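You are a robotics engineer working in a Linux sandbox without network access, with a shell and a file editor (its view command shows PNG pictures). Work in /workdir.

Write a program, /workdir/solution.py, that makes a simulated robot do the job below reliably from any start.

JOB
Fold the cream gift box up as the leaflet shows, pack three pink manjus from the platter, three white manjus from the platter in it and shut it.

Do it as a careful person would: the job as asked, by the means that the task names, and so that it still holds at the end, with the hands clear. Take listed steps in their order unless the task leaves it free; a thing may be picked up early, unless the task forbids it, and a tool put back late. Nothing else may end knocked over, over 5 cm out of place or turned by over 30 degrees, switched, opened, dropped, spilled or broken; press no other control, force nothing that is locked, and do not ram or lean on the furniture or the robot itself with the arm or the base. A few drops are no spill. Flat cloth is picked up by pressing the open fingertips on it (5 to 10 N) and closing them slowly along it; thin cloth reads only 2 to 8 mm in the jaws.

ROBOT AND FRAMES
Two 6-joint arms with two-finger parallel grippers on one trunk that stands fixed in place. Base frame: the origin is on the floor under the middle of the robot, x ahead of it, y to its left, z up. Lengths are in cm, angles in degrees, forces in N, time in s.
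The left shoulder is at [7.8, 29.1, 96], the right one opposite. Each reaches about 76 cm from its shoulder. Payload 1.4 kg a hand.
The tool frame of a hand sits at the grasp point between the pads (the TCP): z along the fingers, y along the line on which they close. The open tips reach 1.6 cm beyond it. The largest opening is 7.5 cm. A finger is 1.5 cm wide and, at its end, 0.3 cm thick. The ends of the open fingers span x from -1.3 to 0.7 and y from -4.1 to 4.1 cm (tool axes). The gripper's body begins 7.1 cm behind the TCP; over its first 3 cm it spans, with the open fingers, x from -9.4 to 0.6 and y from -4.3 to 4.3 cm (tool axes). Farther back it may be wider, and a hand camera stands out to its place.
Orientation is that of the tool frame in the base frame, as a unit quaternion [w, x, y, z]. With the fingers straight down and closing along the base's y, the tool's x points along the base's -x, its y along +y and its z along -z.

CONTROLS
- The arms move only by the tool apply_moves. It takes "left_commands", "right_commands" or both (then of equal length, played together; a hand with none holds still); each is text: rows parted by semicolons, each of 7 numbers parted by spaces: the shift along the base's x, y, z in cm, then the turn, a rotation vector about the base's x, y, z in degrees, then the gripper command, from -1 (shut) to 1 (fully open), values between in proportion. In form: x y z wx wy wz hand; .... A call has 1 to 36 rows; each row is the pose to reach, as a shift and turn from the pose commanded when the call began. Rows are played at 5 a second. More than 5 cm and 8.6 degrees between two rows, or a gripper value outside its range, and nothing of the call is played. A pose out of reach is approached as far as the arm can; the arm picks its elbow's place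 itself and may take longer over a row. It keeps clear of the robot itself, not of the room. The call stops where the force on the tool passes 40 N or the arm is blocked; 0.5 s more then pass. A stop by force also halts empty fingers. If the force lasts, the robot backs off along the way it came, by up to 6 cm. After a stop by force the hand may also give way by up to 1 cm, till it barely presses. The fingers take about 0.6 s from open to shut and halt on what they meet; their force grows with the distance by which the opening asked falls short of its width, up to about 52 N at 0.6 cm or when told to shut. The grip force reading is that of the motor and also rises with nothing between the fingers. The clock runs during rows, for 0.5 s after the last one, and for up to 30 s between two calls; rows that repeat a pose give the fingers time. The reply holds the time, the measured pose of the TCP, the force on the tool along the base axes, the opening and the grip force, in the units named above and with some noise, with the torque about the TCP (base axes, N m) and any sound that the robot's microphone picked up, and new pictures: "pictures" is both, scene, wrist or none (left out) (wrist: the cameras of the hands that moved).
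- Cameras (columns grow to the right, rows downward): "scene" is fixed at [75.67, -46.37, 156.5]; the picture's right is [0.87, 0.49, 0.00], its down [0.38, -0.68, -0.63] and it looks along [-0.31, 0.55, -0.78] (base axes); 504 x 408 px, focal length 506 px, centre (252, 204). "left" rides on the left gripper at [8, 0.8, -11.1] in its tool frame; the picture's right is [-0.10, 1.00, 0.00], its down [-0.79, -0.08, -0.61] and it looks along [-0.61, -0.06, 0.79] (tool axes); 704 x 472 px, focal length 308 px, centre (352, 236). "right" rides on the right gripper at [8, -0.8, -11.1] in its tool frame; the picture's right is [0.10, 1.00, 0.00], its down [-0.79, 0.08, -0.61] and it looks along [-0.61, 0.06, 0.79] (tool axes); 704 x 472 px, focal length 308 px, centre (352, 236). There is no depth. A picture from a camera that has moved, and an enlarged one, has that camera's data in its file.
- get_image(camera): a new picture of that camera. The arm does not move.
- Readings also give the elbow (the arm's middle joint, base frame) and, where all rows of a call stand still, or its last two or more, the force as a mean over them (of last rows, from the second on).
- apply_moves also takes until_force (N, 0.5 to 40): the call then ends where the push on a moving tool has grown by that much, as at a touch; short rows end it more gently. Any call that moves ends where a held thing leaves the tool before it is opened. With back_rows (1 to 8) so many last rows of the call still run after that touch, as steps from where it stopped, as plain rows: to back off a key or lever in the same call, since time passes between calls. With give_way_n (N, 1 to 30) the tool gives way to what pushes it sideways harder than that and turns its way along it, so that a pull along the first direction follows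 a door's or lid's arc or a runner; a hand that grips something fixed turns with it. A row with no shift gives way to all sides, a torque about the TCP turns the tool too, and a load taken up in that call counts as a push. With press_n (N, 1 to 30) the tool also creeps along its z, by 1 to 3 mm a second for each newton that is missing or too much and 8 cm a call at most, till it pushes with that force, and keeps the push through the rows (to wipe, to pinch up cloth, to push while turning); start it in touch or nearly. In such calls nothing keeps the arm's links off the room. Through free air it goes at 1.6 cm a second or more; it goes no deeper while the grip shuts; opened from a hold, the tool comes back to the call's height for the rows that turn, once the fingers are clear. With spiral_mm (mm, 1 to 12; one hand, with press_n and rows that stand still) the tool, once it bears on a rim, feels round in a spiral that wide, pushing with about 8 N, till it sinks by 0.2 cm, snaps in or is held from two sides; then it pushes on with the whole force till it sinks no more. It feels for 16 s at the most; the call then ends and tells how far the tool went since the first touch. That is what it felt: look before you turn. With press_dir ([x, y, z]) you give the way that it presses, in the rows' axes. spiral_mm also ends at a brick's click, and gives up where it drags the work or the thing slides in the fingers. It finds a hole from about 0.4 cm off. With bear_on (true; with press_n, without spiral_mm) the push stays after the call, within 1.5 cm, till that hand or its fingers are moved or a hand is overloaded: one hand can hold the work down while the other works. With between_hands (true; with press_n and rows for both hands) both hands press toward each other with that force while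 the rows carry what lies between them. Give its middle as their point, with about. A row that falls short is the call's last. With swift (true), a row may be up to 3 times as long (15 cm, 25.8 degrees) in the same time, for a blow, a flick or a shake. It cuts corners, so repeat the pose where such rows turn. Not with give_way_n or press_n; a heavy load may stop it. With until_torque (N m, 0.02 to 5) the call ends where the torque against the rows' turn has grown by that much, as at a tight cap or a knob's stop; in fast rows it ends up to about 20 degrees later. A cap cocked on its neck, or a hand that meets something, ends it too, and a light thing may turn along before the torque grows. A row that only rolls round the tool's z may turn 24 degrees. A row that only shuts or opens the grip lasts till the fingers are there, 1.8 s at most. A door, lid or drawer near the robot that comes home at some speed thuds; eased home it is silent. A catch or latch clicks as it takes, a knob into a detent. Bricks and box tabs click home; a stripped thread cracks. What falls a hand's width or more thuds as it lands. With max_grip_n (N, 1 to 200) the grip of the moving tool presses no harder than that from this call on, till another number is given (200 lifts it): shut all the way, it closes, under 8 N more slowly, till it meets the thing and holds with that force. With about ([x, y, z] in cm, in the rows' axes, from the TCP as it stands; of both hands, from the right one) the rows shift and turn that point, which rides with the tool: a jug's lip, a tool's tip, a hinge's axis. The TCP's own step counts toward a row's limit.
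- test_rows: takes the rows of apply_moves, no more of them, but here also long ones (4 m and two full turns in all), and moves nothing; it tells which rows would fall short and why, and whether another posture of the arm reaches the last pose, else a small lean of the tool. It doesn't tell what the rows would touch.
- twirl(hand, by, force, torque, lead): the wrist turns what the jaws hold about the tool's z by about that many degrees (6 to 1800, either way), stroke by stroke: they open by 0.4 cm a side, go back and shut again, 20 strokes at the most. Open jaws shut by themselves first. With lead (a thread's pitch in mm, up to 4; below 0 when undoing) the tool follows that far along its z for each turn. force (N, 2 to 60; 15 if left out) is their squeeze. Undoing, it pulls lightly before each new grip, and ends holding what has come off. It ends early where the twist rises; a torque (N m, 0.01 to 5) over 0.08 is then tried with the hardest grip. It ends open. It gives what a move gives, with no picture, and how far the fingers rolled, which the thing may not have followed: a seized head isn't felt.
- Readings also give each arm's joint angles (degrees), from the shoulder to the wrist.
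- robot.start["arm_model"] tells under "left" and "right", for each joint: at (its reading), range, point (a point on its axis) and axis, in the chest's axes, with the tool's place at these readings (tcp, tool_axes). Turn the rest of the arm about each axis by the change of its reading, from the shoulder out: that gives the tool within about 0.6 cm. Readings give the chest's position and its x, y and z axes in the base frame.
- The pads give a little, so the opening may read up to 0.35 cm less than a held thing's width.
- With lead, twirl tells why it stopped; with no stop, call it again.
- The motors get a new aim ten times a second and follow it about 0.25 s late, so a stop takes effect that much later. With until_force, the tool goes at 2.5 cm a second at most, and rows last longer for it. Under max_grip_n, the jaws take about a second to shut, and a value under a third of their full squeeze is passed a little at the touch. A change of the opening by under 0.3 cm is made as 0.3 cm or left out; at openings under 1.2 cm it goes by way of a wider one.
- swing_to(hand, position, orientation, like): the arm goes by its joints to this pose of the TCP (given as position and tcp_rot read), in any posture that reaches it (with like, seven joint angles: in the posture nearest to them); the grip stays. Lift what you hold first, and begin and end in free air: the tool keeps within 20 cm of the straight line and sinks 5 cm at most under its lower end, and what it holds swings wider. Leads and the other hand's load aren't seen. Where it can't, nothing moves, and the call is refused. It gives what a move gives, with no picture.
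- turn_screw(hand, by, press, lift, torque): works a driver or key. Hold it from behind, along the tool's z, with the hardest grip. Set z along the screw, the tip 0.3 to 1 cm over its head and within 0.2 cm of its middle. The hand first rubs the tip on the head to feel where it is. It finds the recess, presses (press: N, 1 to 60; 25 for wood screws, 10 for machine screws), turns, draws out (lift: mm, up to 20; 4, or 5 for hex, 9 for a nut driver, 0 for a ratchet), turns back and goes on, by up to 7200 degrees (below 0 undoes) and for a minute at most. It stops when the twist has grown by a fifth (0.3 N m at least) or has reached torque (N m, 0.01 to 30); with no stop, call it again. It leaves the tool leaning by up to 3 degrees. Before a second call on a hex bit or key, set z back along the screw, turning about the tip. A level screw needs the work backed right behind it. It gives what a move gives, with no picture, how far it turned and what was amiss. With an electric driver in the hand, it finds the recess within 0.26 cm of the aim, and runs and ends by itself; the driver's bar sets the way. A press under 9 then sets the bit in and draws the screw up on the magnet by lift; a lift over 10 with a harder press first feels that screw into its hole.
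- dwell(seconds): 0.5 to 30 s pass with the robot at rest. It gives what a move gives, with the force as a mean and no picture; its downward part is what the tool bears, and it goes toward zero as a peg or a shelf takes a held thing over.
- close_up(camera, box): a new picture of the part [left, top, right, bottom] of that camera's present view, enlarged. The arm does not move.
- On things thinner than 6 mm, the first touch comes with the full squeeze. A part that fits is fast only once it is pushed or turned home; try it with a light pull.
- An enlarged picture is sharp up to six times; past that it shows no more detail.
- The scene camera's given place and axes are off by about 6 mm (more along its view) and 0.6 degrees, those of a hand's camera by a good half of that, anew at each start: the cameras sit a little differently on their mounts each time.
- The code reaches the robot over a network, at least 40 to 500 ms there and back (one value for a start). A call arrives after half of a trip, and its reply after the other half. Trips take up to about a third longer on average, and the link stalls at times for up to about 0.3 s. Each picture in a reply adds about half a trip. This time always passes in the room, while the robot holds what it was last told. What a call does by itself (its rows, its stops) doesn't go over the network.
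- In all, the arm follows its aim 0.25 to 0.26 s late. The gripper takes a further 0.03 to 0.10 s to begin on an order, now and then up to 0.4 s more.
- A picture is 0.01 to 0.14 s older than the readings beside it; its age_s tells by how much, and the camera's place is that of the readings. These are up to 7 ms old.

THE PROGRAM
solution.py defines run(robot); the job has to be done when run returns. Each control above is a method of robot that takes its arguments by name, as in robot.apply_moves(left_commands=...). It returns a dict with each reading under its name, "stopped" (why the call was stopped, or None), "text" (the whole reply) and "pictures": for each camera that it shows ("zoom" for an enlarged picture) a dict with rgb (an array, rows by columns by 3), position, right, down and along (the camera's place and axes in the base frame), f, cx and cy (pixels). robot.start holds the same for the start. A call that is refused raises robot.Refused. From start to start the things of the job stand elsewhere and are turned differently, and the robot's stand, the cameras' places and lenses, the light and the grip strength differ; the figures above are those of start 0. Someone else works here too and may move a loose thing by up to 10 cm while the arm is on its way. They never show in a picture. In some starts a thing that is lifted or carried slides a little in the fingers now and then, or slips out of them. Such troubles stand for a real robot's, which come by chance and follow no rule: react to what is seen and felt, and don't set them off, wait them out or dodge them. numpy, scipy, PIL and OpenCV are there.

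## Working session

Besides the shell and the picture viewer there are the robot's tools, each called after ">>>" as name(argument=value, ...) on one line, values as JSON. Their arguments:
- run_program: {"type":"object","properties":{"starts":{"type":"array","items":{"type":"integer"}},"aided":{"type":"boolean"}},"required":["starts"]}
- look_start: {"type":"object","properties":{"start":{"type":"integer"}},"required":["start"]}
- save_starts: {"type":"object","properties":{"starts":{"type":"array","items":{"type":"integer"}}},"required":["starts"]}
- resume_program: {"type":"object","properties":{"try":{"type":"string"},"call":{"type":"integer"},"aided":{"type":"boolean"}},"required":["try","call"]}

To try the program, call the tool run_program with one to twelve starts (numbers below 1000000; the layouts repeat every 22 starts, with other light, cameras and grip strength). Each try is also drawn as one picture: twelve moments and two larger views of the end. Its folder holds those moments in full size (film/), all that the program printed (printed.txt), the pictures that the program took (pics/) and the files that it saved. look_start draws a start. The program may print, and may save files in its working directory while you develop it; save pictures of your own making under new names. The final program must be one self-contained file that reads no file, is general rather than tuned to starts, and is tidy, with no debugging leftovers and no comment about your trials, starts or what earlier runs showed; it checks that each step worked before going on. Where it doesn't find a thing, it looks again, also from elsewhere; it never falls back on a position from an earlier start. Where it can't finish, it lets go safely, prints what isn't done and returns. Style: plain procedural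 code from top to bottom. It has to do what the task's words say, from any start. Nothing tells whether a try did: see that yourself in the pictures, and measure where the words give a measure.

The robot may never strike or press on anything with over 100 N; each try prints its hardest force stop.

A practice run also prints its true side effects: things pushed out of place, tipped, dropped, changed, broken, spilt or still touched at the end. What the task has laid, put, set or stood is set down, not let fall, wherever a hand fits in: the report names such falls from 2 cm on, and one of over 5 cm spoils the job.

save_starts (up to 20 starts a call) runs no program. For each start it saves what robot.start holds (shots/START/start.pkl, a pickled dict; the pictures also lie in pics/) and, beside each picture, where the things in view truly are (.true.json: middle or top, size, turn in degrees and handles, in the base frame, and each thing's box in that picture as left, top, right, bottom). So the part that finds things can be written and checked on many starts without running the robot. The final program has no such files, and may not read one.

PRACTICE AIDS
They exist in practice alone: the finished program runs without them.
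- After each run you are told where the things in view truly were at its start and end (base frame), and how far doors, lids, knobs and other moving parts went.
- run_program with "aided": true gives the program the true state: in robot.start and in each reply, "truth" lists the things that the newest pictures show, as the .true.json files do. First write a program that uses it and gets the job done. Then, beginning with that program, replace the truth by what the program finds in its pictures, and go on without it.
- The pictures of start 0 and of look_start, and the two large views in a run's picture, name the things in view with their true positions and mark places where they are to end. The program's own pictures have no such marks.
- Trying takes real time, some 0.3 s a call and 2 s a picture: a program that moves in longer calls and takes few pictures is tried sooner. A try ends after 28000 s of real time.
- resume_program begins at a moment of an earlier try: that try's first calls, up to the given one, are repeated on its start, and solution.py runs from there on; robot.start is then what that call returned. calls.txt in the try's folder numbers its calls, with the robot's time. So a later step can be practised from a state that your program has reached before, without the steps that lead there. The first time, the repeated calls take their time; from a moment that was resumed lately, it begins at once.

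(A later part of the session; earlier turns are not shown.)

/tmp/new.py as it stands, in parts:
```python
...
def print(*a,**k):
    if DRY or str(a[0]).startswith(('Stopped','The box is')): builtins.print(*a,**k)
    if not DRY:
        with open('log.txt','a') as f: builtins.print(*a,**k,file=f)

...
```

View /tmp/end115_0.png

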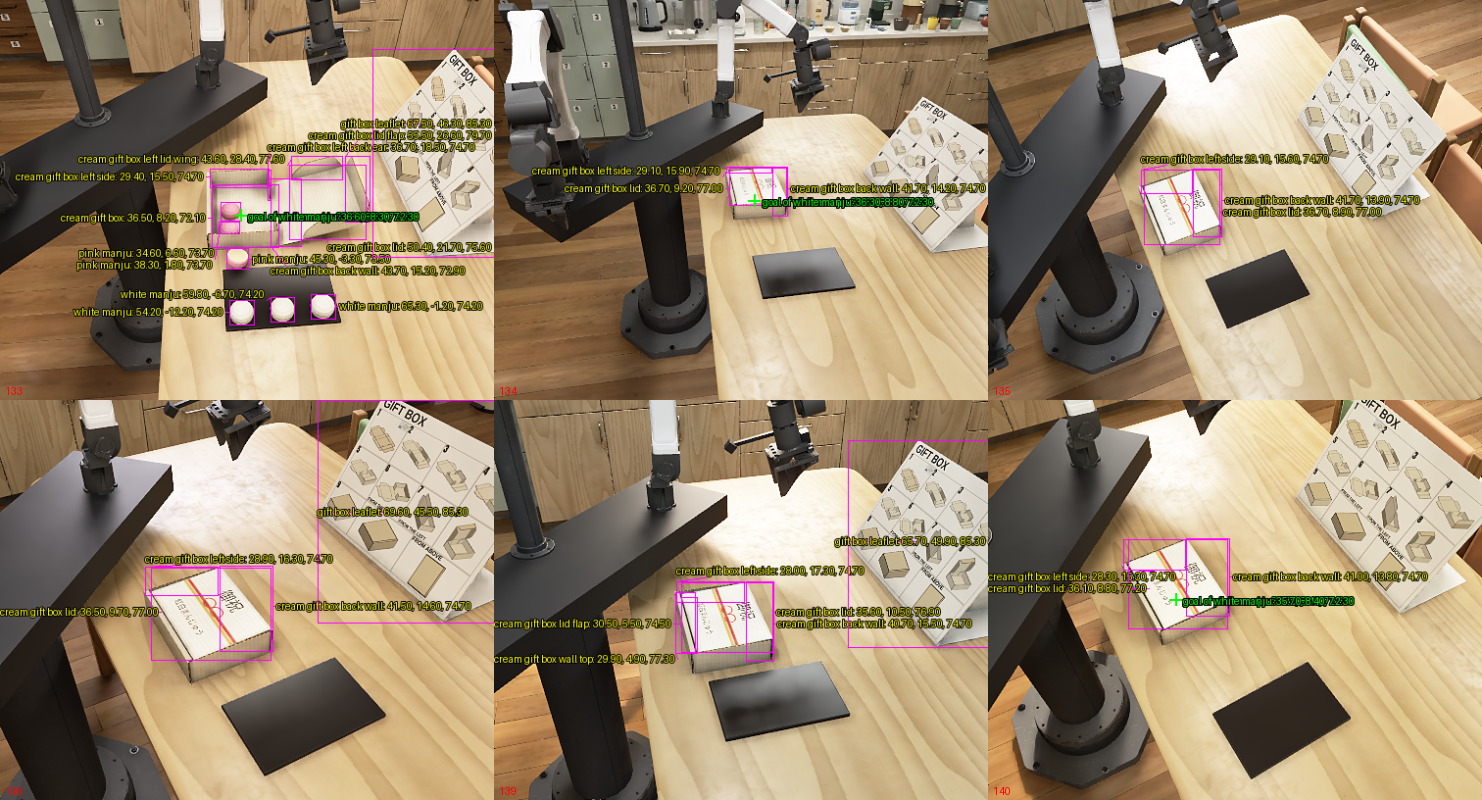

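View /tmp/end115_1.png

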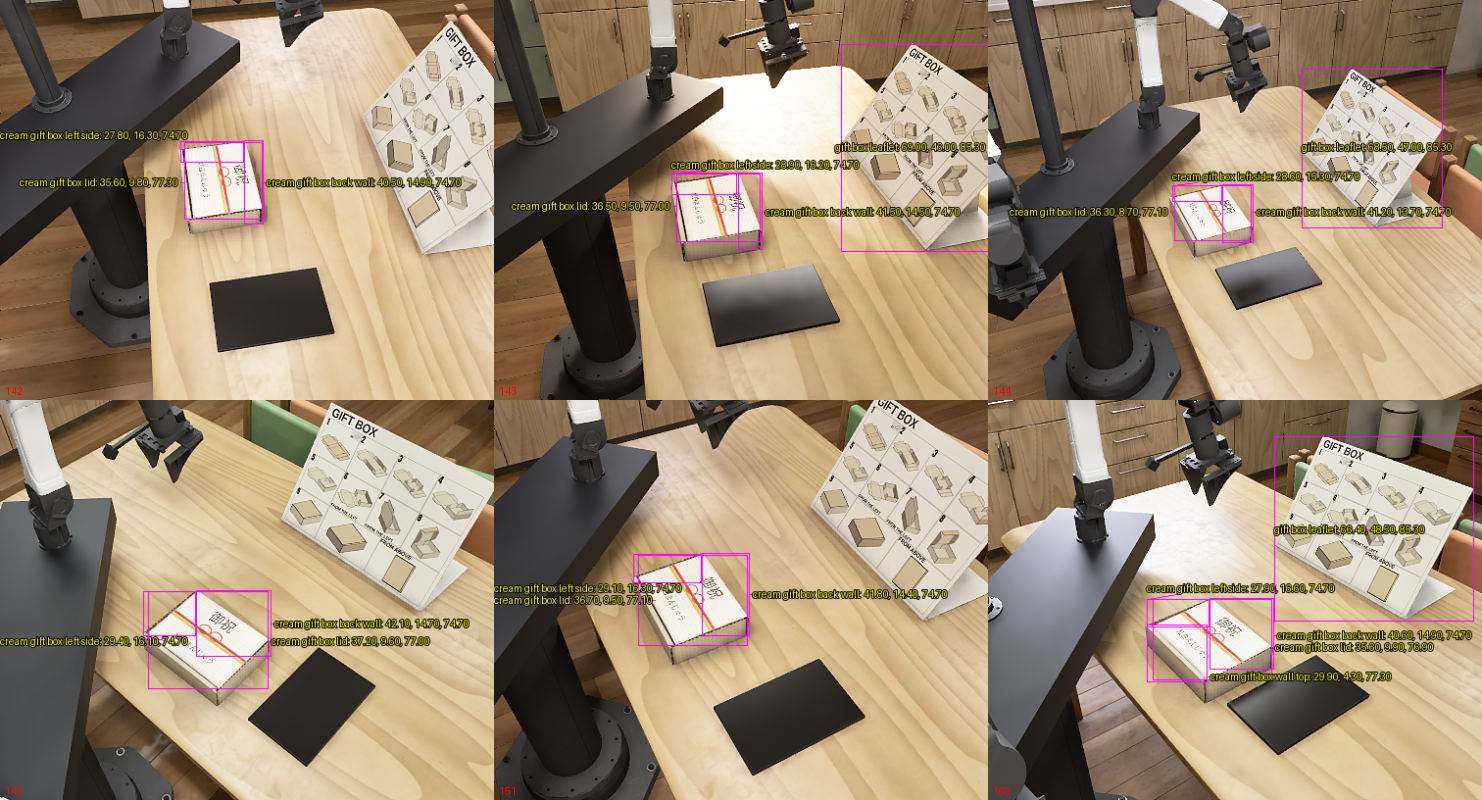

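View /workdir/runs/115_start133/film.png

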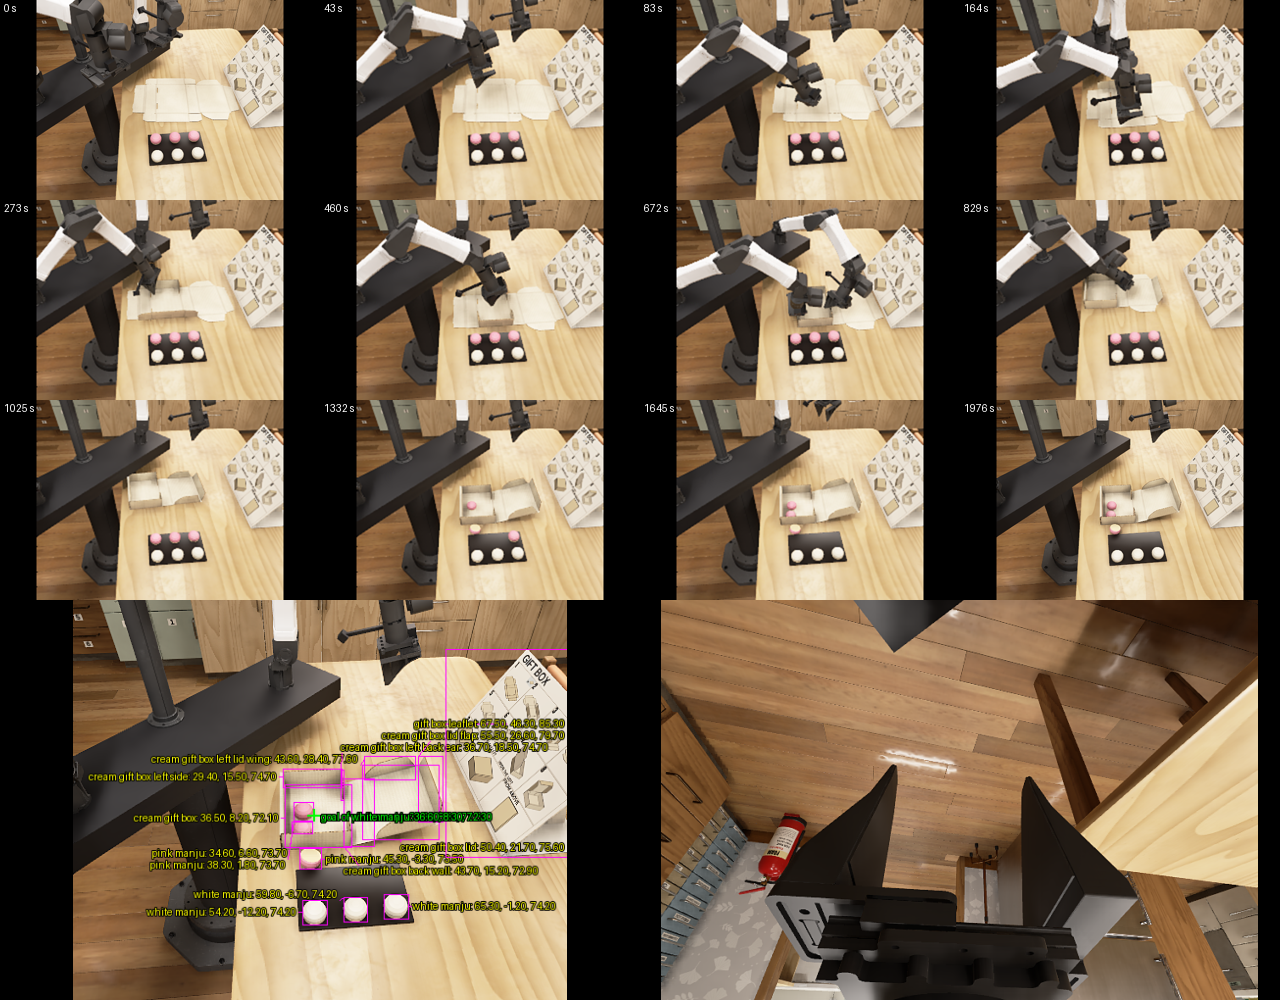

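```bash
cd /workdir
ls runs/115_start133 runs/115_start133/pics | tail -40; cat runs/115_start133/printed.txt; tail -30 runs/115_start133/calls.txt
```

```text
906_zoom.json
906_zoom.png
907_zoom.json
907_zoom.png
908_zoom.json
908_zoom.png
909_zoom.json
909_zoom.png
910_zoom.json
910_zoom.png
913_left.json
913_left.png
918_right.json
918_right.png
922_left.json
922_left.png
926_right.json
926_right.png
930_zoom.json
930_zoom.png
931_zoom.json
931_zoom.png
932_zoom.json
932_zoom.png
933_zoom.json
933_zoom.png
934_zoom.json
934_zoom.png
935_zoom.json
935_zoom.png
936_zoom.json
936_zoom.png
937_zoom.json
937_zoom.png
938_zoom.json
938_zoom.png
939_zoom.json
939_zoom.png
940_zoom.json
940_zoom.png
Trying to fold the left front ear: the move ended early: stopped in row 1 (right hand): the force on the tool passed its limit at 40 N (the readings are from after the stop); the commanded pose is now the measured one
Trying to fold the tuck flap: the left hand is held up
Trying to pack a pink manju: what was held has left the fingers
Stopped: could not pack a pink manju. Not done: pack the pink manjus; pack the white manjus; leave the platter at its place; shut the box.
850 1924.0 s apply_moves
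851 1924.1 s get_image
852 1928.7 s apply_moves
853 1935.9 s apply_moves
854 1937.0 s apply_moves
855 1937.1 s get_image
856 1942.5 s apply_moves
857 1946.2 s apply_moves
858 1947.2 s apply_moves
859 1947.3 s get_image
860 1951.1 s apply_moves
861 1957.0 s apply_moves
862 1958.1 s apply_moves
863 1958.2 s get_image
864 1964.0 s apply_moves
865 1966.1 s apply_moves
866 1968.3 s apply_moves
867 1968.4 s close_up
868 1969.6 s close_up
869 1970.0 s close_up
870 1970.2 s close_up
871 1970.5 s close_up
872 1970.7 s close_up
873 1971.0 s close_up
874 1971.2 s close_up
875 1971.5 s close_up
876 1971.7 s close_up
877 1972.0 s close_up
878 1974.2 s apply_moves
879 1976.4 s apply_moves
```

```bash
cd /workdir && ls runs/115_start133/film | head -20; python3 -c "
from PIL import Image
import glob
fs=sorted(glob.glob('runs/115_start133/pics/9[34]*_zoom.png'))
for f in fs: print(f, Image.open(f).size)
ims=[Image.open(f).convert('RGB') for f in fs]
W=360
m=Image.new('RGB',(W*4,300*3))
for i,im in enumerate(ims):
    im.thumbnail((W,300)); m.paste(im,((i%4)*W,(i//4)*300))
m.save('/tmp/z133.png')
"; wc -l src/* solution.py; cat mk.sh
```

```text
00_0s.png
01_43s.png
02_83s.png
03_164s.png
04_273s.png
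05_460s.png
06_672s.png
07_829s.png
08_1025s.png
09_1332s.png
10_1645s.png
11_1976s.png
runs/115_start133/pics/930_zoom.png (504, 408)
runs/115_start133/pics/931_zoom.png (504, 408)
runs/115_start133/pics/932_zoom.png (504, 408)
runs/115_start133/pics/933_zoom.png (504, 408)
runs/115_start133/pics/934_zoom.png (504, 408)
runs/115_start133/pics/935_zoom.png (504, 408)
runs/115_start133/pics/936_zoom.png (504, 408)
runs/115_start133/pics/937_zoom.png (504, 408)
runs/115_start133/pics/938_zoom.png (504, 408)
runs/115_start133/pics/939_zoom.png (504, 408)
runs/115_start133/pics/940_zoom.png (504, 408)
   327 src/1_core.py
    87 src/2_box.py
   302 src/3_room.py
   636 src/4_see.py
   525 src/5_fold.py
   418 src/6_pack.py
  2265 solution.py
  4560 total
#!/bin/bash
# ./mk.sh aided|seeing|final ["RESUME tuple"] [extra files]
cd /workdir; mode=$1; resume=${2:-None}; shift; shift
case $mode in
aided) ( cat src/[12356]*.py; echo 'SL=[SLOT,mirror(SLOT)]'; sed -e '/^from model/d' -e 's/project(/project0(/g' -e 's/SLOTS/SL/' dev/edge.py; cat dev/vis0.py dev/hooks.py dev/aided.py "$@"; echo "RESUME=$resume" ) > solution.py;;
seeing) ( cat src/[1-6]*.py dev/hooks.py dev/watch.py "$@"; echo "RESUME=$resume" ) > solution.py;;
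final) cat src/[1-6]*.py | sed -e '/  #D$/d' -e 's/; show(.*  #S$//' > solution.py;;
esac
python3 -m py_compile solution.py
```

View /tmp/z133.png

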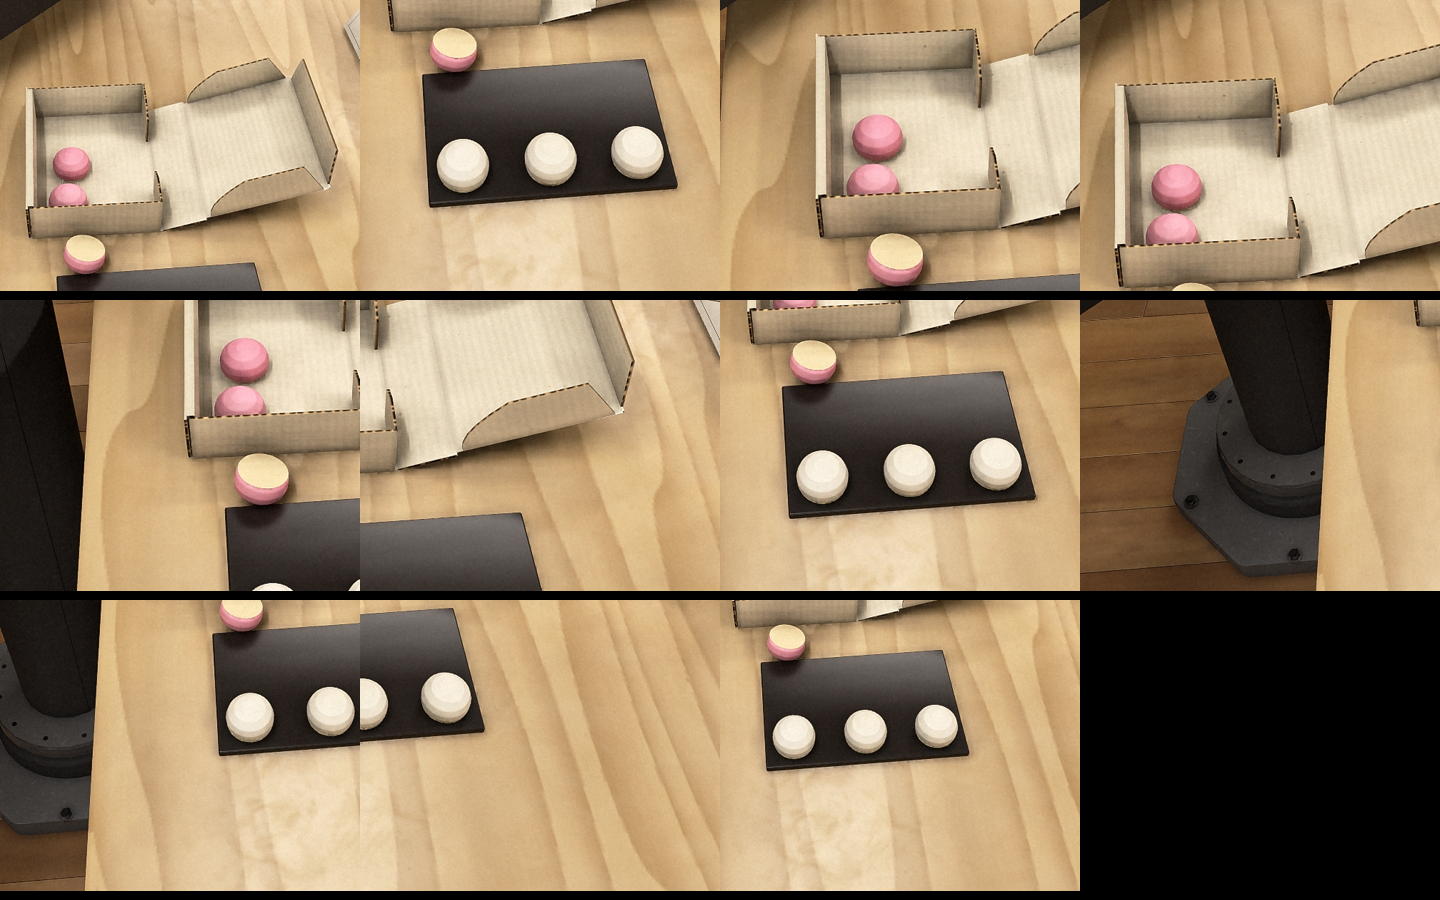

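```bash
cd /workdir && cat src/6_pack*
```

```text
# ---------------------------------------------------------------- packing
GRIP_POINT = np.array([-0.25, 0.0, -0.9])
SLOTS = {'pink': [(0, -3.0), (-6.0, -3.0), (6.0, -3.0)], 'white': [(0, 3.2), (-6.0, 3.2), (6.0, 3.2)]}
CARRY_HEIGHT = TABLE + 7.8


def grips(h, centre, gap, touch):
    """Ways to stand over a manju with level jaws, each a path from the carrying height down to it."""
    options = []
    for bearing, pitch in product(range(-90, 91, 15), (-15, 0, 10, 20, 27, 34, 40, 45, 49, 52)):
        ahead = turn(bearing * UP) @ radial(h, centre)
        R = turn(-pitch * cross(UP, ahead)) @ frame(-UP, -ahead)
        p = centre + 0.2 * UP - R @ GRIP_POINT
        path = [way(p + rise * UP, R, gap) for rise in (CARRY_HEIGHT - centre[2], 3, 1.5, 0)]
        q = posture(h, path[0]['p'], R)
        if q is not None:
            straight_elbow = max(0, 41 - q[2]) / 8
            options.append((abs(bearing) / 150 + abs(pitch) / 80 + straight_elbow, h, path, touch))
    return ranked(options, enough=0.8)


def pitch_of(way_in):
    return np.degrees(np.arcsin(-way_in['path'][0]['R'][2, 0]))


def free_places(colour):
    """Places on the floor of the box for a manju, with the cost of each."""
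    inside = [m['at'] for m in S['manjus'] if in_box(m['at'])]
    places = []
    for row in SLOTS:
        for i, (x, y) in enumerate(SLOTS[row]):
            shifts = sorted(product(np.arange(-1, 1.1, 0.5), repeat=2), key=lambda d: np.hypot(*d))
            spots = [W(x + dx, y + dy, 1.7) for dx, dy in shifts if abs(x + dx) < 6.6 and -3.6 < y + dy < 3.8]
            spots = [p for p in spots if all(np.linalg.norm(p - q) > 5.2 for q in inside)]
            if spots:
                places.append((3 * (row != colour) + 0.5 * (i > 0), spots[0]))
    return sorted(places, key=lambda o: o[0])[:3]


def crossings(h, start, end):
    """Ways to carry a manju from over one place to over another, straight or round the wing."""
    options, spin = [], rotvec(end['R'] @ start['R'].T)
    for via in [(start['p'] + end['p']) / 2] + [W(11, y, CARRY_HEIGHT - TABLE - 0.7) for y in (-4, 0, 4)]:
        places = np.r_[np.linspace(start['p'], via, 4), np.linspace(via, end['p'], 4)[1:]]
        gone = np.r_[0, np.cumsum(np.linalg.norm(np.diff(places, axis=0), axis=1))]
        path = [way(p, turn(spin * part / (gone[-1] + 1e-9)) @ start['R'], 4.5) for p, part in zip(places, gone)]
        options.append((gone[-1] / 8, h, path, [name for name in PANELS if name not in family(['bw'])]))
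    return ranked(options, enough=3.0)


def take_hold(h, manju, down):
    """Go down a path to where the hand sees the manju, and close on it gently. Returns the path as it was taken."""
    travel(h, down[0]['p'], down[0]['R'], down[0]['gap'])
    move(speed=1.5, hold=1, **{h: down[1]})
    try:
        shift = (sight_manju(h, manju) - manju['at']) * [1, 1, 0]
        path = [dict(w, p=w['p'] + shift) for w in down]
        move(speed=1.0, hold=1, **{h: path[1:3]})
        settle(h)
        move(speed=0.7, hold=1, **{h: way(aim(h)[0] + path[3]['p'] - path[2]['p'])}); show('down', [h])  #S
        move(hold=8, options=dict(max_grip_n=3.5), **{h: way(gap=0.0)}); show('grip', [h])  #S
        if not 3.4 < S['reply'][h + '_finger_gap'] < 5.2:
            raise Trouble('the manju is not in the jaws')
    except Trouble:
        move(speed=1.5, **{h: [way(gap=down[0]['gap']), way(), way(), down[0]]})
        park(h)
        raise
    return path


def set_down(h, path, above):
    """Lower the manju along a path till it stands, let go of it and rise again."""
    move(speed=1.0, hold=1, **{h: [dict(w, p=w['p'] + above * UP, gap=0.0) for w in path[1:3]]})
    settle(h)
    move(speed=0.5, hold=1, **{h: way(aim(h)[0] - 1.4 * UP)}); show('set', [h])  #S
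    held = S['reply'][h + '_finger_gap'] > 3.4
    move(hold=3, **{h: way(gap=path[0]['gap'])})
    move(speed=1.0, options=dict(max_grip_n=200), **{h: [way(aim(h)[0] + 1.5 * UP), path[1], path[0]]})
    if not held:
        raise Trouble('the manju has slipped out')


def transfer(manju):
    """Take a manju gently, carry it low over the wall and set it down in the box."""
    S['manjus'] = [m for m in S['manjus'] if m is not manju]
    try:
        plans = []
        for h in HANDS:
            picks = grips(h, manju['at'], 5.9 if in_box(manju['at']) else 7.0, ('table', 'platter'))
            for cost, place in free_places(manju['colour']) if picks else ():
                for a, b in product(picks, grips(h, place, 5.7, ('table',))):
                    tilt = abs(pitch_of(a) - pitch_of(b))
                    plans.append((cost + a['cost'] + b['cost'] - 3 * (a['room'] + b['room']) + tilt / 12 + 9 * (tilt > 25),
                                  tilt, a, b, place))
    finally:
        S['manjus'].append(manju)
    for _, tilt, a, b, place in sorted(plans, key=lambda o: o[0])[:30]:
        across = crossings(a['hand'], a['path'][0], b['path'][0])
        if across and across[0]['room'] > 1:
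            break
    else:
        raise NoRoom('the manju is out of reach')
    debug('pack', a, b, across[0])  #D
    h, over, across = a['hand'], b['path'], across[0]['path']
    down = take_hold(h, manju, a['path'])
    low = down[3]['p'][2] - pose(h)[0][2]
    try:
        move(speed=1.5, spin=5, **{h: [dict(w, gap=0.0) for w in across]})
        confirm_box()
    except Trouble:
        if S['reply'][h + '_finger_gap'] > 3.4:
            move(speed=1.5, spin=5, **{h: [dict(w, gap=0.0) for w in across[:0:-1] + down[:1]]})
            set_down(h, down, -low)
        raise
    set_down(h, over, 1.6 * np.sin(np.radians(tilt)) - low)
    manju.update(at=place, packed=True)
    park(h)


def rim_pushes(p, inward, step, cost):
    """Ways to push at a point of the platter's rim with shut fingers."""
    options = []
    for h, pitch, side, roll in product(HANDS, (0, 20, 35, 45, 55), range(-30, 31, 15), (-80, -40, 0, 40, 80)):
        if from_shoulder(h, p) < 55 + 0.4 * pitch:
            R = tool(h, p, pitch, side, roll)
            path = [way(p - 1.6 * inward + z * UP, R, 0.0, -force * UP) for z, force in ((4, 0), (0.5, 0), (-0.1, 2))]
            path.append(way(p - 0.1 * UP, R, 0.0, 2.5 * inward - 2 * UP))
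            if posture(h, p + step, R) is not None:
                options.append((cost + pitch / 100 + abs(side) / 80 + abs(roll) / 400, h, path, ('table', 'platter')))
    return options


def astray(pushed):
    """The share of their limits that the platter's shift and turn have used up."""
    return max(np.hypot(*pushed[:2]) / 5, abs(pushed[2]) / 30)


def push_platter(cost):
    """Push the platter where the slide and turn to be expected cost least, and keep count of them."""
    centre, axes, half = S['things']['platter']
    heavy = np.mean([centre] + [m['at'] for m in S['manjus'] if not m['packed']], 0)
    pushes = []
    for k, sense, offset, slant, length in product((0, 1), (-1, 1), np.linspace(-0.8, 0.8, 9), (-15, 0, 15), (1.5, 2.5, 3.5)):
        inward = sense * axes[:, k]
        p = centre - (half[k] + 0.4) * inward + offset * half[1 - k] * axes[:, 1 - k]
        step, lever = length * turn(slant * UP) @ inward, (p - heavy) * [1, 1, 0]
        spin = cross(lever, step) / (80 + lever @ lever)
        shift = step + cross(spin, centre - p)
        if beside_platter(S['box'], shift) > 0.5 and ((centre + shift) @ BEARING)[1] > S['front'] + 8:
            pushes.append((cost(shift, np.degrees(spin)) + 5 * abs(spin[2]), p, inward, step, shift))
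    for price, p, inward, step, shift in sorted((o for o in pushes if o[0] < -0.3), key=lambda o: o[0]):
        for a in ranked(rim_pushes(p, inward, step, price))[:1]:
            debug('move the platter', a); print('   expect', step @ BEARING, shift @ BEARING)  #D
            h, path = a['hand'], a['path']
            travel(h, path[0]['p'], path[0]['R'], 0.0)
            move(speed=0.7, hold=1, **{h: path[1:] + [way(path[3]['p'] + step)]}); show('pushed', [h])  #S
            move(speed=1.0, **{h: [way(aim(h)[0] - 1.5 * inward, push=np.zeros(3)), way(path[0]['p'] + step)]})
            park(h)
            S['things']['platter'] = centre + shift, axes, half
            look()
            now = S['things']['platter']
            S['pushed'] = S['pushed'] + now[0] - centre + rotvec(now[1] @ axes.T)
            print('   pushed', S['pushed'] @ BEARING)  #D
            return
    raise NoRoom('no room to move the platter')


def distance(point):
    return min(from_shoulder(h, point) for h in HANDS)


def fetch(manju):
    """Bring the platter a little nearer for a manju on it that lies too far away."""
    def cost(shift, spin):
        moved = manju['at'] + shift + cross(np.radians(spin), manju['at'] - centre)
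        return max(distance(moved) - distance(manju['at']), -3) + 2 * max(0, astray(S['pushed'] + shift + spin) - 0.75)

    centre, axes, half = S['things']['platter']
    if distance(manju['at']) < 62 or box_distance((manju['at'] - centre) @ axes, half) > 2:
        raise Trouble('there is no room for a hand at the manju')
    push_platter(cost)


def bring_food():
    """Bring all manjus within reach while they still load the platter evenly, so that it slides straight."""
    def far():
        return [m for m in S['manjus'] if not m['packed'] and all(
            posture(h, m['at'] + 1.2 * radial(h, m['at']), tool(h, m['at'], 52)) is None for h in HANDS)]

    with suppress(Trouble):
        persist('bring the platter nearer', lambda: not far(), lambda: fetch(far()[0]), (), tries=3)


def put_platter_back():
    persist('put the platter back', lambda: astray(S['pushed']) < 0.87,
            lambda: push_platter(lambda shift, spin: 5 * (max(0.4, astray(S['pushed'] + shift + spin)) - astray(S['pushed']))), ())


def look_into_box():
    """Look from above with the hands, as long as a manju is missing that the box's walls may hide from the scene camera."""
    for shift, h in product((5, -2), HANDS):
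        for w in () if match_manjus([]) else over_blank(h, 10, 0, 0, shift):
            travel(h, w['p'], w['R'], 7.5)
            move(hold=1, **{h: way()})
            view = hand_view(h)
            found = find_manjus(view, W(0, 0, 1.7), 12, least=3.0)
            seen_food(view, found, h)  #D
            match_manjus([m for m in found if in_box(m['at'])])
            park(h)


def pack(colour):
    def left():
        return sorted((m for m in S['manjus'] if m['colour'] == colour and not m['packed']),
                      key=lambda m: (not in_box(m['at']), (m['at'] @ BEARING)[1]))

    def step():
        look_into_box()
        manju = left()[0 if in_box(left()[0]['at']) else S['attempt'] // 2 % len(left())]
        manju['tidied'] = manju.get('tidied', 0) + in_box(manju['at'])
        slots = [W(x, y, 1.7) for row in SLOTS.values() for x, y in row]
        if not manju['seen']:
            park(*HANDS, aside=1.0)
        elif np.linalg.norm(slots - manju['at'], axis=1).min() < 0.9 or in_box(manju['at']) and manju['tidied'] > 4:
            manju['packed'] = True
        else:
            try:
                transfer(manju)
            except NoRoom:
                fetch(manju)

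    for count in (2, 1, 0):
        persist('pack a %s manju' % colour, lambda: len(left()) <= count, step, (), lambda: bring(20, 32), tries=10)


# ---------------------------------------------------------------- shutting

def tucking(x, R, held=64):
    """Waypoints of a fingertip that comes over the flap, bends it in and goes down with it behind the front wall."""
    flap = np.clip(angle('lf'), 40, 70)
    flatness = np.interp(flap, [40, 56], [1, 0])
    path = [way(W(x, -10.8, 10 + 1.5 * flatness), R, 0.0, np.zeros(3))]
    for lid, bend in ((held, flap - 30), (held, flap), (held, (flap + 112) / 2), (64, 112), (70, 112), (75, 108)):
        p, P = on_panel('lf', x, 30.0 + 0.7 * flatness * (bend < 100), bw=90, l=lid, lf=bend)
        p = p - 0.25 * P[:, 2] + V(0, 0.6, 0)
        path.append(way(p, R, 0.0, 0.07 * max(0, bend - flap) * unit(W(x, 7.65, 5.3) - p)))
    return path + [way(W(x, -10.5, 7.5), R, 0.0, np.zeros(3))]


def tuckers(h):
    """Ways for a hand to pin the front wall while the lid comes over, and then to tuck the flap."""
    options = []
    for x, pitch, slant, flip in product((0, 1.5, 3), (0.85, 1.1), (-0.3, 0, 0.3), (-1, 1)):
        R = leaning((slant, pitch, -1), (flip, 0, 0))
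        seat = finger(R, UP, W(x, -6.7, 5.3), 1.8, -9 * UP)
        path = [way(seat['p'] + V(0, y, z), R, 1.8, np.zeros(3)) for y, z in ((-2.5, 2.5), (-0.1, 0.8))] + [seat]
        path.append(dict(path[1], p=path[1]['p'] + V(0, -1, 0.4), gap=2.4))
        path.append(way(W(x, -10.3, 6.3), R, 0.0, np.zeros(3)))
        options.append((abs(x) / 5 + abs(slant) * 2 + 1.1 - pitch, h, path + tucking(x, R), ('fw', 'wt', 'iw', 'rfe', 'lfe')))
    return options


def astride(x, pitch, flip, lid, force):
    """A waypoint with one open finger behind the back wall and the other on the lid."""
    slope = np.radians(90 - lid)
    R = leaning((pitch, -np.tan(slope + np.arcsin(1.5 * np.cos(slope) / 7.6)), -1), (flip, 0, 0))
    return finger(R, V(0, 1, 0), W(x, 7.85, 4.0), 7.4, force * V(0, -np.sin(slope), -np.cos(slope)), bw=90, l=lid)


def lid_swings():
    """Ways for the left hand to swing the lid over and to end astride its crease."""
    back, lid = angle('bw'), min(angle('l'), 53)
    upright = min(lid + 8, 54)
    states = [dict(bw=a, l=b) for a, b in np.linspace((back, lid), (90, upright), 2 + int(max(0, 90 - back)) // 10)]
    states += [dict(bw=90, l=a) for a in np.linspace(upright, 56, 2 + int(56 - upright) // 10)[1:]]
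    # A lid that is creased already is pushed low, or it would bend on and its wings would catch the back ears.
    depths = ([20, 70, 115, 146], [0.5, 2.5, 3, 9.8]) if lid < 12 else ([20, 80, 105, 144, 146], [0.5, 2.5, 12.5, 12, 9.8])
    options = []
    for x, pitch, lean, flip in product((0, 1.5, 3), (0, 0.2, 0.4, 0.6, 0.8), (0.15, 0.3, 0.5), (-1, 1)):
        path = []
        for state in states:
            total = state['bw'] + state['l']
            edge, P = on_panel('l', x, 27.25, **state)
            fingers = pitch * np.interp(total, [60, 150], [1, 0.6]), -np.interp(total, [30, 80, 146], [lean, 0.55, 0.7]), -1
            R = leaning(fingers, (flip, 0, 0))
            depth = np.interp(total, *depths)
            p = touching(R, edge, P[:, 2], P[:, 1], depth)[0]
            force = np.interp(depth, [9.8, 12.5], [1.3, 2.5])
            path.append(finger(R, V(0, -1, 0), p, np.interp(total, [100, 146], [0, 7.4]), force * P[:, 2], **state))
        shutting = [astride(x, 0.6 * pitch, flip, l, force) for l, force in ((58, 1.5), (64, 1.5), (70, 2), (77, 5), (90, 10))]
        behind = dict(shutting[0], p=shutting[0]['p'] + V(0, 1.6, -0.6), push=-1.5 * UP)
        before = dict(path[0], p=path[0]['p'] + V(0, 2.5, 0), push=np.zeros(3))
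        path = [dict(before, p=before['p'] + 3 * UP), before] + path + [behind] + shutting
        options.append((abs(x) / 10 + pitch + 2 * (0.5 - lean), 'left', path, ('l', 'lf', 'bw')))
    return options


def pin_wall(h, path):
    """Bear on the top of the front wall with one finger, a little farther in each time that it slides off. Returns its seat."""
    travel(h, path[0]['p'], path[0]['R'], path[0]['gap'], confirm_box)
    for inward in (0.0, 0.5, 1.0):
        above, seat = [dict(w, p=w['p'] + V(0, inward, 0)) for w in path[1:3]]
        move(speed=0.7, hold=1, **{h: [above, seat]}); show('seat', [h])  #S
        if np.linalg.norm(miss(h)) < 2:
            return seat
        move(speed=1.0, **{h: [way(*pose(h), push=np.zeros(3)), path[0]]})
    raise Trouble('the finger slides off the front wall')


def trim_lid(h, path, least, most):
    """Lower or raise a path that the hand stands at the beginning of, till the lid is seen between two angles.

    Returns the path and the lid's angle."""
    middle = (least + most) / 2
    lid = sight_lid(middle)
    for _ in range(3):
        if least < lid < most:
            break
        path = [dict(w, p=w['p'] + 0.08 * np.clip(lid - middle, -5, 5) * UP) for w in path]
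        move(speed=0.7, hold=1, **{h: path[0]}); show('trim', [h])  #S
        lid = sight_lid(middle)
    return path, lid


def shut_lid():
    def offset(a, b):
        return abs((a['path'][-1]['p'] - b['path'][-1]['p']) @ V(1, 0, 0))

    def backing(w, tuck):
        return dict(w, push=w['push'] - 0.6 * tuck['push'] * [1, 1, 0])

    a, b = choose_pair(lid_swings(), tuckers, 'shut the lid', offset)
    h, path, k, pin = a['hand'], a['path'], b['hand'], b['path']
    seat = pin_wall(k, pin)
    travel(h, path[0]['p'], path[0]['R'], path[0]['gap'])
    move(speed=1.0, **{h: path[1:3]})
    for w in path[3:-4]:
        try:
            move(speed=0.7, hold=1, **{h: w})
        except Slip:
            move(speed=0.7, hold=1, **{h: w, k: seat}); show('reseat')  #S
        if miss(h) @ unit(w['push']) > 1.3:
            raise Trouble('the lid sticks')
    show('lid', [h])  #D
    with suppress(Slip):
        move(speed=0.7, **{k: [way(gap=2.4, push=np.zeros(3)), pin[3]]})
    move(speed=0.7, **{k: pin[3:6], h: [path[-5], path[-5], path[-4]]}); show('free', [h])  #S
    path, lid = trim_lid(h, path[-4:], 60, 66)
    tuck = tucking((pin[2]['p'] - W(0, 0, 0)) @ V(1, 0, 0), pin[2]['R'], np.clip(lid, 57, 69))
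    move(speed=0.5, **{k: tuck[:3]}); show('touch')  #S
    move(speed=0.4, hold=1, **{k: tuck[3:5], h: [backing(path[0], w) for w in tuck[3:5]]}); show('tuck')  #S
    move(speed=0.3, hold=1, **{k: tuck[5:7], h: [backing(w, t) for w, t in zip(path[1:], tuck[5:7])]}); show('in')  #S
    move(speed=0.4, hold=1, **{k: way(push=np.zeros(3)), h: path[2]}); show('eased')  #S
    S['angle']['lf'] = 100
    path, lid = trim_lid(h, path[2:], 73, 93)
    move(speed=0.7, **{k: tuck[7]})
    S['angle'].update(bw=90, l=80, lf=95)
    park(k)
    if lid < 70:
        raise Trouble('the flap has not gone in')
    move(speed=0.5, hold=1, **{h: path[-1]})
    bear_on_lid(h)


def bear_on_lid(h):
    move(hold=2, **{h: way(push=-14 * UP)}); show('press', [h])  #S
    call('dwell', seconds=8)
    S['angle'].update(bw=90, l=90, lf=88)
    move(speed=0.5, **{h: [way(push=np.zeros(3)), way(aim(h)[0] + V(0, 0.5, 4))]})
    park(h)
    call('dwell', seconds=5)


def press_lid():
    """Press down a lid whose flap is in but which stands a little open."""
    options = []
    for h, x, y, pitch in product(HANDS, (-3, 0, 3), (20, 23), (0, 15, 30)):
        ajar, shut = on_panel('l', x, y)[0], on_panel('l', x, y, bw=90, l=90)[0]
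        R = tool(h, shut, pitch)
        options.append((abs(x) / 6 + (23 - y) / 6 + pitch / 30, h, [way(ajar + 3 * UP, R, 0.0), way(shut, R, 0.0)], ('l', 'lf')))
    a = choose(options, 'press the lid down')
    h, (above, down) = a['hand'], a['path']
    travel(h, above['p'], above['R'], 0.0, confirm_box)
    move(speed=0.5, **{h: down})
    bear_on_lid(h)


def shut_box():
    def tucked():
        return angle('bw') + angle('l') > 163

    persist('shut the lid', lambda: angle('bw') > 80 and angle('bw') + angle('l') > 174.5,
            lambda: press_lid() if tucked() else shut_lid(), ('bw', 'l', 'lf'), lambda: tucked() or bring(20, 32))


# ---------------------------------------------------------------- the job

def run(robot):
    steps = [('find the things and calibrate the arms', survey),
             ('fold the tray', fold_tray),
             ('fold the back wall, the wings and the flap', fold_lid),
             ('bring the manjus within reach', bring_food),
             ('pack the pink manjus', lambda: pack('pink')),
             ('pack the white manjus', lambda: pack('white')),
             ('leave the platter at its place', put_platter_back),
             ('shut the box', shut_box)]
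    begin(robot)
    steps = resumed(robot, steps)  #D
    for i, (_, step) in enumerate(steps):
        try:
            step()
        except (Trouble, ArithmeticError, LookupError, ValueError) as trouble:
            withdraw()
            print('Stopped: %s. Not done: %s.' % (trouble, '; '.join(what for what, _ in steps[i:])))
            return
    print('The box is folded, packed and shut.')
```

```bash
cd /workdir && grep -n "^def " src/4_see.py && sed -n '/^def find_manjus/,$p' src/4_see.py | head -330
```

```text
5:def project(view, points):
10:def given(picture):
16:def view_of(picture, axes, eye):
24:def scale_at(view, point):
29:def scene_view(points=None, margin=3.0):
42:def masked(view):
57:def sample(view, layer, points):
63:def hand_view(h):
73:def edge_maps(view, reach):
86:def support(view, maps, points, steps, shifts=np.zeros((1, 3))):
94:def grid(span, step):
99:def locate(view, outline, place, span, swing, step):
109:def refine(view, drawn, spread, ranges):
143:def shifted(place, x):
147:def along_outline(corners, step=0.6):
161:def card():
177:def panel_at(sheet, points):
182:def box_edges(view, box, angles, without=()):
201:def box_outline(view, box, angles, without=()):
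207:def draw(view, points, steps, darkens, shown):
211:def family(names):
220:def bent(angles, name, value):
225:def find_creases(view, maps, box, angles, names, trust):
243:def fit_box(view, box, angles, loose):
253:def read_box(view, box, creases):
270:def corners_of(box, angles=None):
277:def glance(box, creases):
284:def look(*creases):
306:def place_box(box):
314:def confirm_box():
324:def sight_lid(expected):
342:def in_box(point):
347:def pinkness(rgb):
351:def platter_edges(view, place, grown=(0, 0)):
359:def find_platter(view, place, span, swing, settled=False):
371:def manju_edges(view, centre):
380:def resting(view, point):
391:def find_manjus(view, centre, span, shaded=False, least=4.0):
414:def match_manjus(found):
425:def look_at_food():
447:def sight_manju(h, manju):
467:def fit_camera(view, box, doubt=1.0, tries=1):
483:def over_blank(h, pitch, side, roll, shift):
495:def note_mount(h, picture):
504:def views_of_blank(h):
521:def fingertip_pixel(red, guess):
534:def calibrate(views):
561:def find_blank(aside):
574:def find_food():
592:def find_bounds():
605:def survey():
def find_manjus(view, centre, span, shaded=False, least=4.0):
    """The manjus that a view shows round a point, the clearest first. In a hand's shadow the outline alone counts."""
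    maps, found = edge_maps(view, max(1.5, 0.2 * scale_at(view, centre))), []
    tile = min(span, 4)
    shifts = grid(tile, 0.2)
    middles = centre + grid(2 * tile * np.ceil((span - tile) / tile / 2), 2 * tile)
    scores = np.concatenate([support(view, maps, *manju_edges(view, middle), shifts) for middle in middles])
    places = (middles[:, None] + shifts).reshape(-1, 3)
    while scores.max() > least:
        place = places[scores.argmax()]
        score = scores.max()  #D
        scores = scores * (np.linalg.norm(places - place, axis=1) > 3)
        top = sample(view, 'rgb', place + 0.3 * UP + grid(0.9, 0.3))[0]
        colour, upper = np.median(top, 0), manju_edges(view, place)[0][:, 2] > place[2] - 0.9
        pink = pinkness(colour) > 0.035
        if shaded or colour[2] > (0.55 if pink else 0.7) * colour[0] > 55 and top[:, 1].std() < 0.15 * colour[1]:
            x = refine(view, lambda x: draw(view, *manju_edges(view, place + [*x, 0]), upper & False, upper),
                       np.array([0.5, 0.5]), (5, 3, 2))[0]
            found.append(dict(colour='pink' if pink else 'white', at=resting(view, place + [*x, 0])))
            found[-1].update(score=score, rgb=colour)  #D
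    return found


def match_manjus(found):
    """Give each manju that isn't packed the nearest one seen of its colour."""
    taken = [m['at'] for m in S['manjus'] if m['packed'] or m['seen']]
    pairs = [(np.linalg.norm(m['at'] - f['at']), m, f) for m in S['manjus'] for f in found if m['colour'] == f['colour']]
    for _, manju, sighting in sorted(pairs, key=lambda o: o[0]):
        if not (manju['packed'] or manju['seen']) and all(np.linalg.norm(sighting['at'] - p) > 3.5 for p in taken):
            manju.update(at=sighting['at'], seen=True)
            taken.append(manju['at'])
    return all(m['packed'] or m['seen'] for m in S['manjus'])


def look_at_food():
    """Find the platter and the manjus that aren't packed: first on it, then in the box, then round about."""
    for manju in S['manjus']:
        manju['seen'] = False
    for span in (1, 13):
        centre, axes, _ = S['things']['platter']
        view = scene_view(centre + grid(10 + span, 10 + span), 0)
        if find_platter(view, (centre - PLATTER[2] * UP, axes), span + 1, 3 * span, beside_platter(S['box']) < 4):
            break
    centre = S['things']['platter'][0] + 1.8 * UP
    found = find_manjus(view, centre, 12)
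    seen_food(view, found)  #D
    if not match_manjus(found):
        around = sorted(centre + grid(20, 20), key=lambda p: np.linalg.norm(p - S['box'][0]))
        for centre in [W(0, 0, 1.7)] + [p for p in around if (p @ BEARING)[1] < S['back'] - 10]:
            view = scene_view(centre + grid(11, 11), 0)
            found = find_manjus(view, centre, 12)
            seen_food(view, found)  #D
            if match_manjus(found):
                break


def sight_manju(h, manju):
    """Where the hand that stands over a manju sees it. If the card hides it, a second look from afar has to show it unmoved."""
    view = hand_view(h)
    view['free'][:] = 1
    found = find_manjus(view, manju['at'], 2.0, shaded=True)
    seen_food(view, found, h)  #D
    if found and found[0]['colour'] == manju['colour'] and np.linalg.norm(found[0]['at'] - manju['at']) < 1.3:
        return found[0]['at']
    if np.linalg.norm(manju.get('missed', 0) - manju['at']) < 0.6:
        return manju['at']
    manju['missed'] = manju['at']
    raise Trouble('the hand does not see the manju at its place')


# ---------------------------------------------------------------- finding the things and calibrating
FINGERTIPS = np.array([[0.58, -3.96, 1.58], [0.58, 3.96, 1.58]])
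STANCES = [(10, 0, 0, 0), (30, 20, 45, -4), (45, 0, 0, 3), (30, -20, -45, 0), (20, 10, -10, 5),
           (38, -10, 20, -3), (15, -15, 30, 2), (25, 15, -30, -2)]


def fit_camera(view, box, doubt=1.0, tries=1):
    """The view with its camera so placed that it shows the flat blank at the given place; and how well it fits."""
    def moved(x):
        return dict(view, axes=turn((first + x)[:3]) @ view['axes'], eye=view['eye'] + (first + x)[3:])

    edges, spread, found = box_edges(view, box, {}), np.repeat([doubt, doubt ** 0.5], 3), []
    ranges = [reach for reach in (45, 30, 30, 20, 20, 12, 12, 8, 5, 3, 2, 2) if reach < 12 * doubt]
    for attempt in range(tries):
        first = S['dice'].normal(size=6) * spread * 0.7 * (attempt > 0)
        x, fit = refine(view, lambda x: draw(moved(x), *edges), spread, ranges)
        found.append((moved(x), fit))
        if fit > 0.9:
            break
    return max(found, key=lambda o: o[1])


def over_blank(h, pitch, side, roll, shift):
    """A free pose from which the hand's camera looks at the blank."""
    options = []
    for back, across in product(range(-12, 29, 4), (-6, 0, 6)):
        target = W(shift + across, -2, 0) - back * radial(h, W(0, 0, 0))
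        R = tool(h, target, pitch, side, roll)
        sight, camera = R @ [-0.35, 0, 0.93], R @ [8, 0, -12.7]
        p = target + sight * (10 + camera[2]) / sight[2] - camera
        options.append((np.hypot(back, across) / 10, h, [way(p, R, 7.5)], ()))
    return [o['path'][0] for o in ranked(options, enough=3.0) if o['room'] > 2][:1]


def note_mount(h, picture):
    """Add to what is known of where the camera is meant to sit on the hand."""
    axes, eye = given(picture)
    T, O = chain(h, np.array(S['reply'][h + '_joint angles'])[JOINTS])[:2]
    S['mounts'][h].append(np.r_[rotvec(O.T @ axes), (eye - T) @ O])
    mean = np.mean(S['mounts'][h], 0)
    S['mount'][h] = turn(mean[:3]), mean[3:]


def views_of_blank(h):
    """Pictures of the flat blank from several postures, each with its camera's true place in the box frame."""
    views, (o, B) = [], S['box']
    for stance in STANCES:
        for w in over_blank(h, *stance) if len(views) < 5 else ():
            travel(h, w['p'], w['R'], 7.5)
            move(hold=1, **{h: way()})
            view = hand_view(h)
            note_mount(h, view.pop('picture'))
            view, fit = fit_camera(view, S['box'], 4.0, tries=12)
            D.setdefault('cal', []).append(dict(view, tone=0, box=(o, B), fit=fit))  #D
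            if fit > 0.86:
                views.append(dict(view, axes=B.T @ view['axes'], eye=(view['eye'] - o) @ B))
    park(h)
    return views


def fingertip_pixel(red, guess):
    x0, y0 = int(guess[0]) - 25, int(guess[1]) - 25
    patch = cv2.GaussianBlur(red.astype(np.float32), (0, 0), 0.7)[y0:y0 + 60, x0:x0 + 50]
    low, high = np.percentile(patch[45:], 15), np.median(patch[:8])
    dark = np.clip((high - patch) / (high - low), 0, 1)
    labels = cv2.connectedComponents(cv2.morphologyEx((dark > 0.5).astype(np.uint8), cv2.MORPH_OPEN, np.ones((3, 3))))[1]
    ys, xs = np.nonzero(labels == np.bincount(labels[-1], labels[-1] > 0).argmax())
    top = ys.min()
    column = xs[ys <= top + 2].mean()
    profile = map_coordinates(dark, [np.arange(top - 3, top + 3), np.full(6, column)], order=1)
    return np.array([x0 + column, y0 + top + 2.5 - np.clip(profile / max(profile[-1], 0.1), 0, 1).sum()])


def calibrate(views):
    """Fit both arms' errors and the blank's place to the hands' views; returns the place and the typical misfit."""
    def tips(h, cal):
        R, t = S['mount'][h]
        return project(dict(views[h][0], axes=turn(cal[21:24]) @ R, eye=t + cal[24:27]), FINGERTIPS)

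    def unknowns(x):
        return shifted(S['box'], x[:3]), dict(zip(HANDS, CAL_MEAN + x[3:].reshape(2, -1) * CAL_SPREAD))

    def errors(x):
        (o, B), cal = unknowns(x)
        found = [x]
        for h in HANDS:
            found.append((tips(h, cal[h]) - fingers[h]).ravel() / 0.5)
            for view in views[h]:
                axes, eye = camera_pose(h, view['joints'], cal[h])
                found.append(rotvec(axes @ (B @ view['axes']).T) / 0.15)
                found.append((eye + 22 * axes[:, 2] - o - B @ (view['eye'] + 22 * view['axes'][:, 2])) / 0.05)
        return np.concatenate(found)

    reds = {h: np.max([view['rgb'][..., 0] for view in views[h]], 0) for h in HANDS}
    fingers = {h: np.array([fingertip_pixel(reds[h], guess) for guess in tips(h, CAL_MEAN)]) for h in HANDS}
    fit = least_squares(errors, np.zeros(3 + 2 * len(CAL_MEAN)), loss='soft_l1', f_scale=2.5, max_nfev=20)
    box, S['cal'] = unknowns(fit.x)
    return box, np.sqrt(np.mean(fit.fun[len(fit.x):] ** 2))


def find_blank(aside):
    """The flat blank's place by the scene camera, and an enlarged view of it."""
    park(*HANDS, aside=aside)
    view = scene_view()
    box = locate(view, lambda place: [v[::3] for v in box_outline(view, place, {})],
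                 (np.array([42.0, 10.0, TABLE]), BEARING), 28, 90, 0.7)
    view = scene_view(corners_of(box))
    box = read_box(view, box, ())[0]
    if fit_camera(view, box)[1] < 0.6:
        raise Trouble('the blank is not to be seen')
    return box, view


def find_food():
    """Find the platter, beginning at what is pink, and the manjus on it."""
    view, points = scene_view(), np.array([50, 0, TABLE + 2.5]) + grid(45, 0.7)
    rgb = sample(view, 'rgb', points)[0]
    pink = points[(pinkness(rgb) > 0.06) & (rgb[:, 2] > 0.95 * rgb[:, 1]) & (rgb[:, 0] > 120)]
    if not len(pink) or not find_platter(view, (np.median(pink, 0) - 2.5 * UP, BEARING), 12, 90):
        raise Trouble('the platter is not to be seen')
    centre = S['things']['platter'][0] + 1.8 * UP
    view = scene_view(centre + grid(11, 11), 0)
    found = find_manjus(view, centre, 12)
    seen_food(view, found)  #D
    S['manjus'] = []
    for colour in ('pink', 'white'):
        S['manjus'] += [dict(m, seen=True, packed=False) for m in found if m['colour'] == colour][:3]
    if len(S['manjus']) < 6:
        raise Trouble('the manjus are not all to be seen')


def find_bounds():
    """Note how far the box may go: back to the leaflet that leans behind the blank, and forward to the table's edge."""
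    u, v, _ = (corners_of(S['box']) @ BEARING).T
    S['back'] = v.max()
    axes = BEARING @ turn([-15, 0, 0])
    S['things']['leaflet'] = BEARING @ [u.mean(), v.max() + 1.5, TABLE] + 20 * axes[:, 1], axes, np.array([40, 20, 32.0])
    view, ahead = scene_view(), v.min() - np.arange(1, 20, 0.5)
    strips = np.array([[(x, y, TABLE) for x in u.mean() + np.arange(40)] for y in ahead]) @ BEARING.T
    change = np.abs(sample(view, 'tone', strips[2:]) - sample(view, 'tone', strips[:-2])).max(-1)
    edge = np.flatnonzero(np.median(change, 1) > 0.15)
    S['front'] = ahead[edge[0] + 1] if len(edge) else v.min()


def survey():
    """Find the things, and measure the errors of the arms and the cameras on the flat blank."""
    pictures = S['robot'].start['pictures']
    camera = view_of(pictures['scene'], *given(pictures['scene']))
    S['mounts'] = {h: [] for h in HANDS}
    for h in HANDS:
        note_mount(h, pictures[h])
    for attempt in range(4):
        S['scene'] = {key: camera[key] for key in ('axes', 'eye', 'size', 'f', 'centre')}
        try:
            S['box'] = find_blank(attempt % 2)[0]
            find_food()
            find_bounds()
            views = {h: views_of_blank(h) for h in HANDS}
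            (o, B), view = find_blank(attempt % 2)
            if np.abs(corners_of((o, B)) - corners_of(S['box'])).max() > 0.8 or min(map(len, views.values())) < 4:
                raise Trouble('the hands have too few good views of the blank')
            S['box'], misfit = calibrate(views)
            spin = S['box'][1] @ B.T
            view = dict(view, axes=spin @ view['axes'], eye=S['box'][0] + spin @ (view['eye'] - o))
            view, fit = fit_camera(view, S['box'])
            print('   calibrated', round(misfit, 2), round(fit, 2), np.round([v['fit'] for v in D['cal']], 2)); dump('cal', D.pop('cal'))  #D
            if misfit < 2 and fit > 0.6:
                S['scene'].update(axes=view['axes'], eye=view['eye'])
                find_food()
                find_bounds()
                look()  #D
                return
        except Trouble as trouble:
            print('Looking round: %s' % trouble)
            withdraw()
    raise Trouble('the things could not be found and measured')
```

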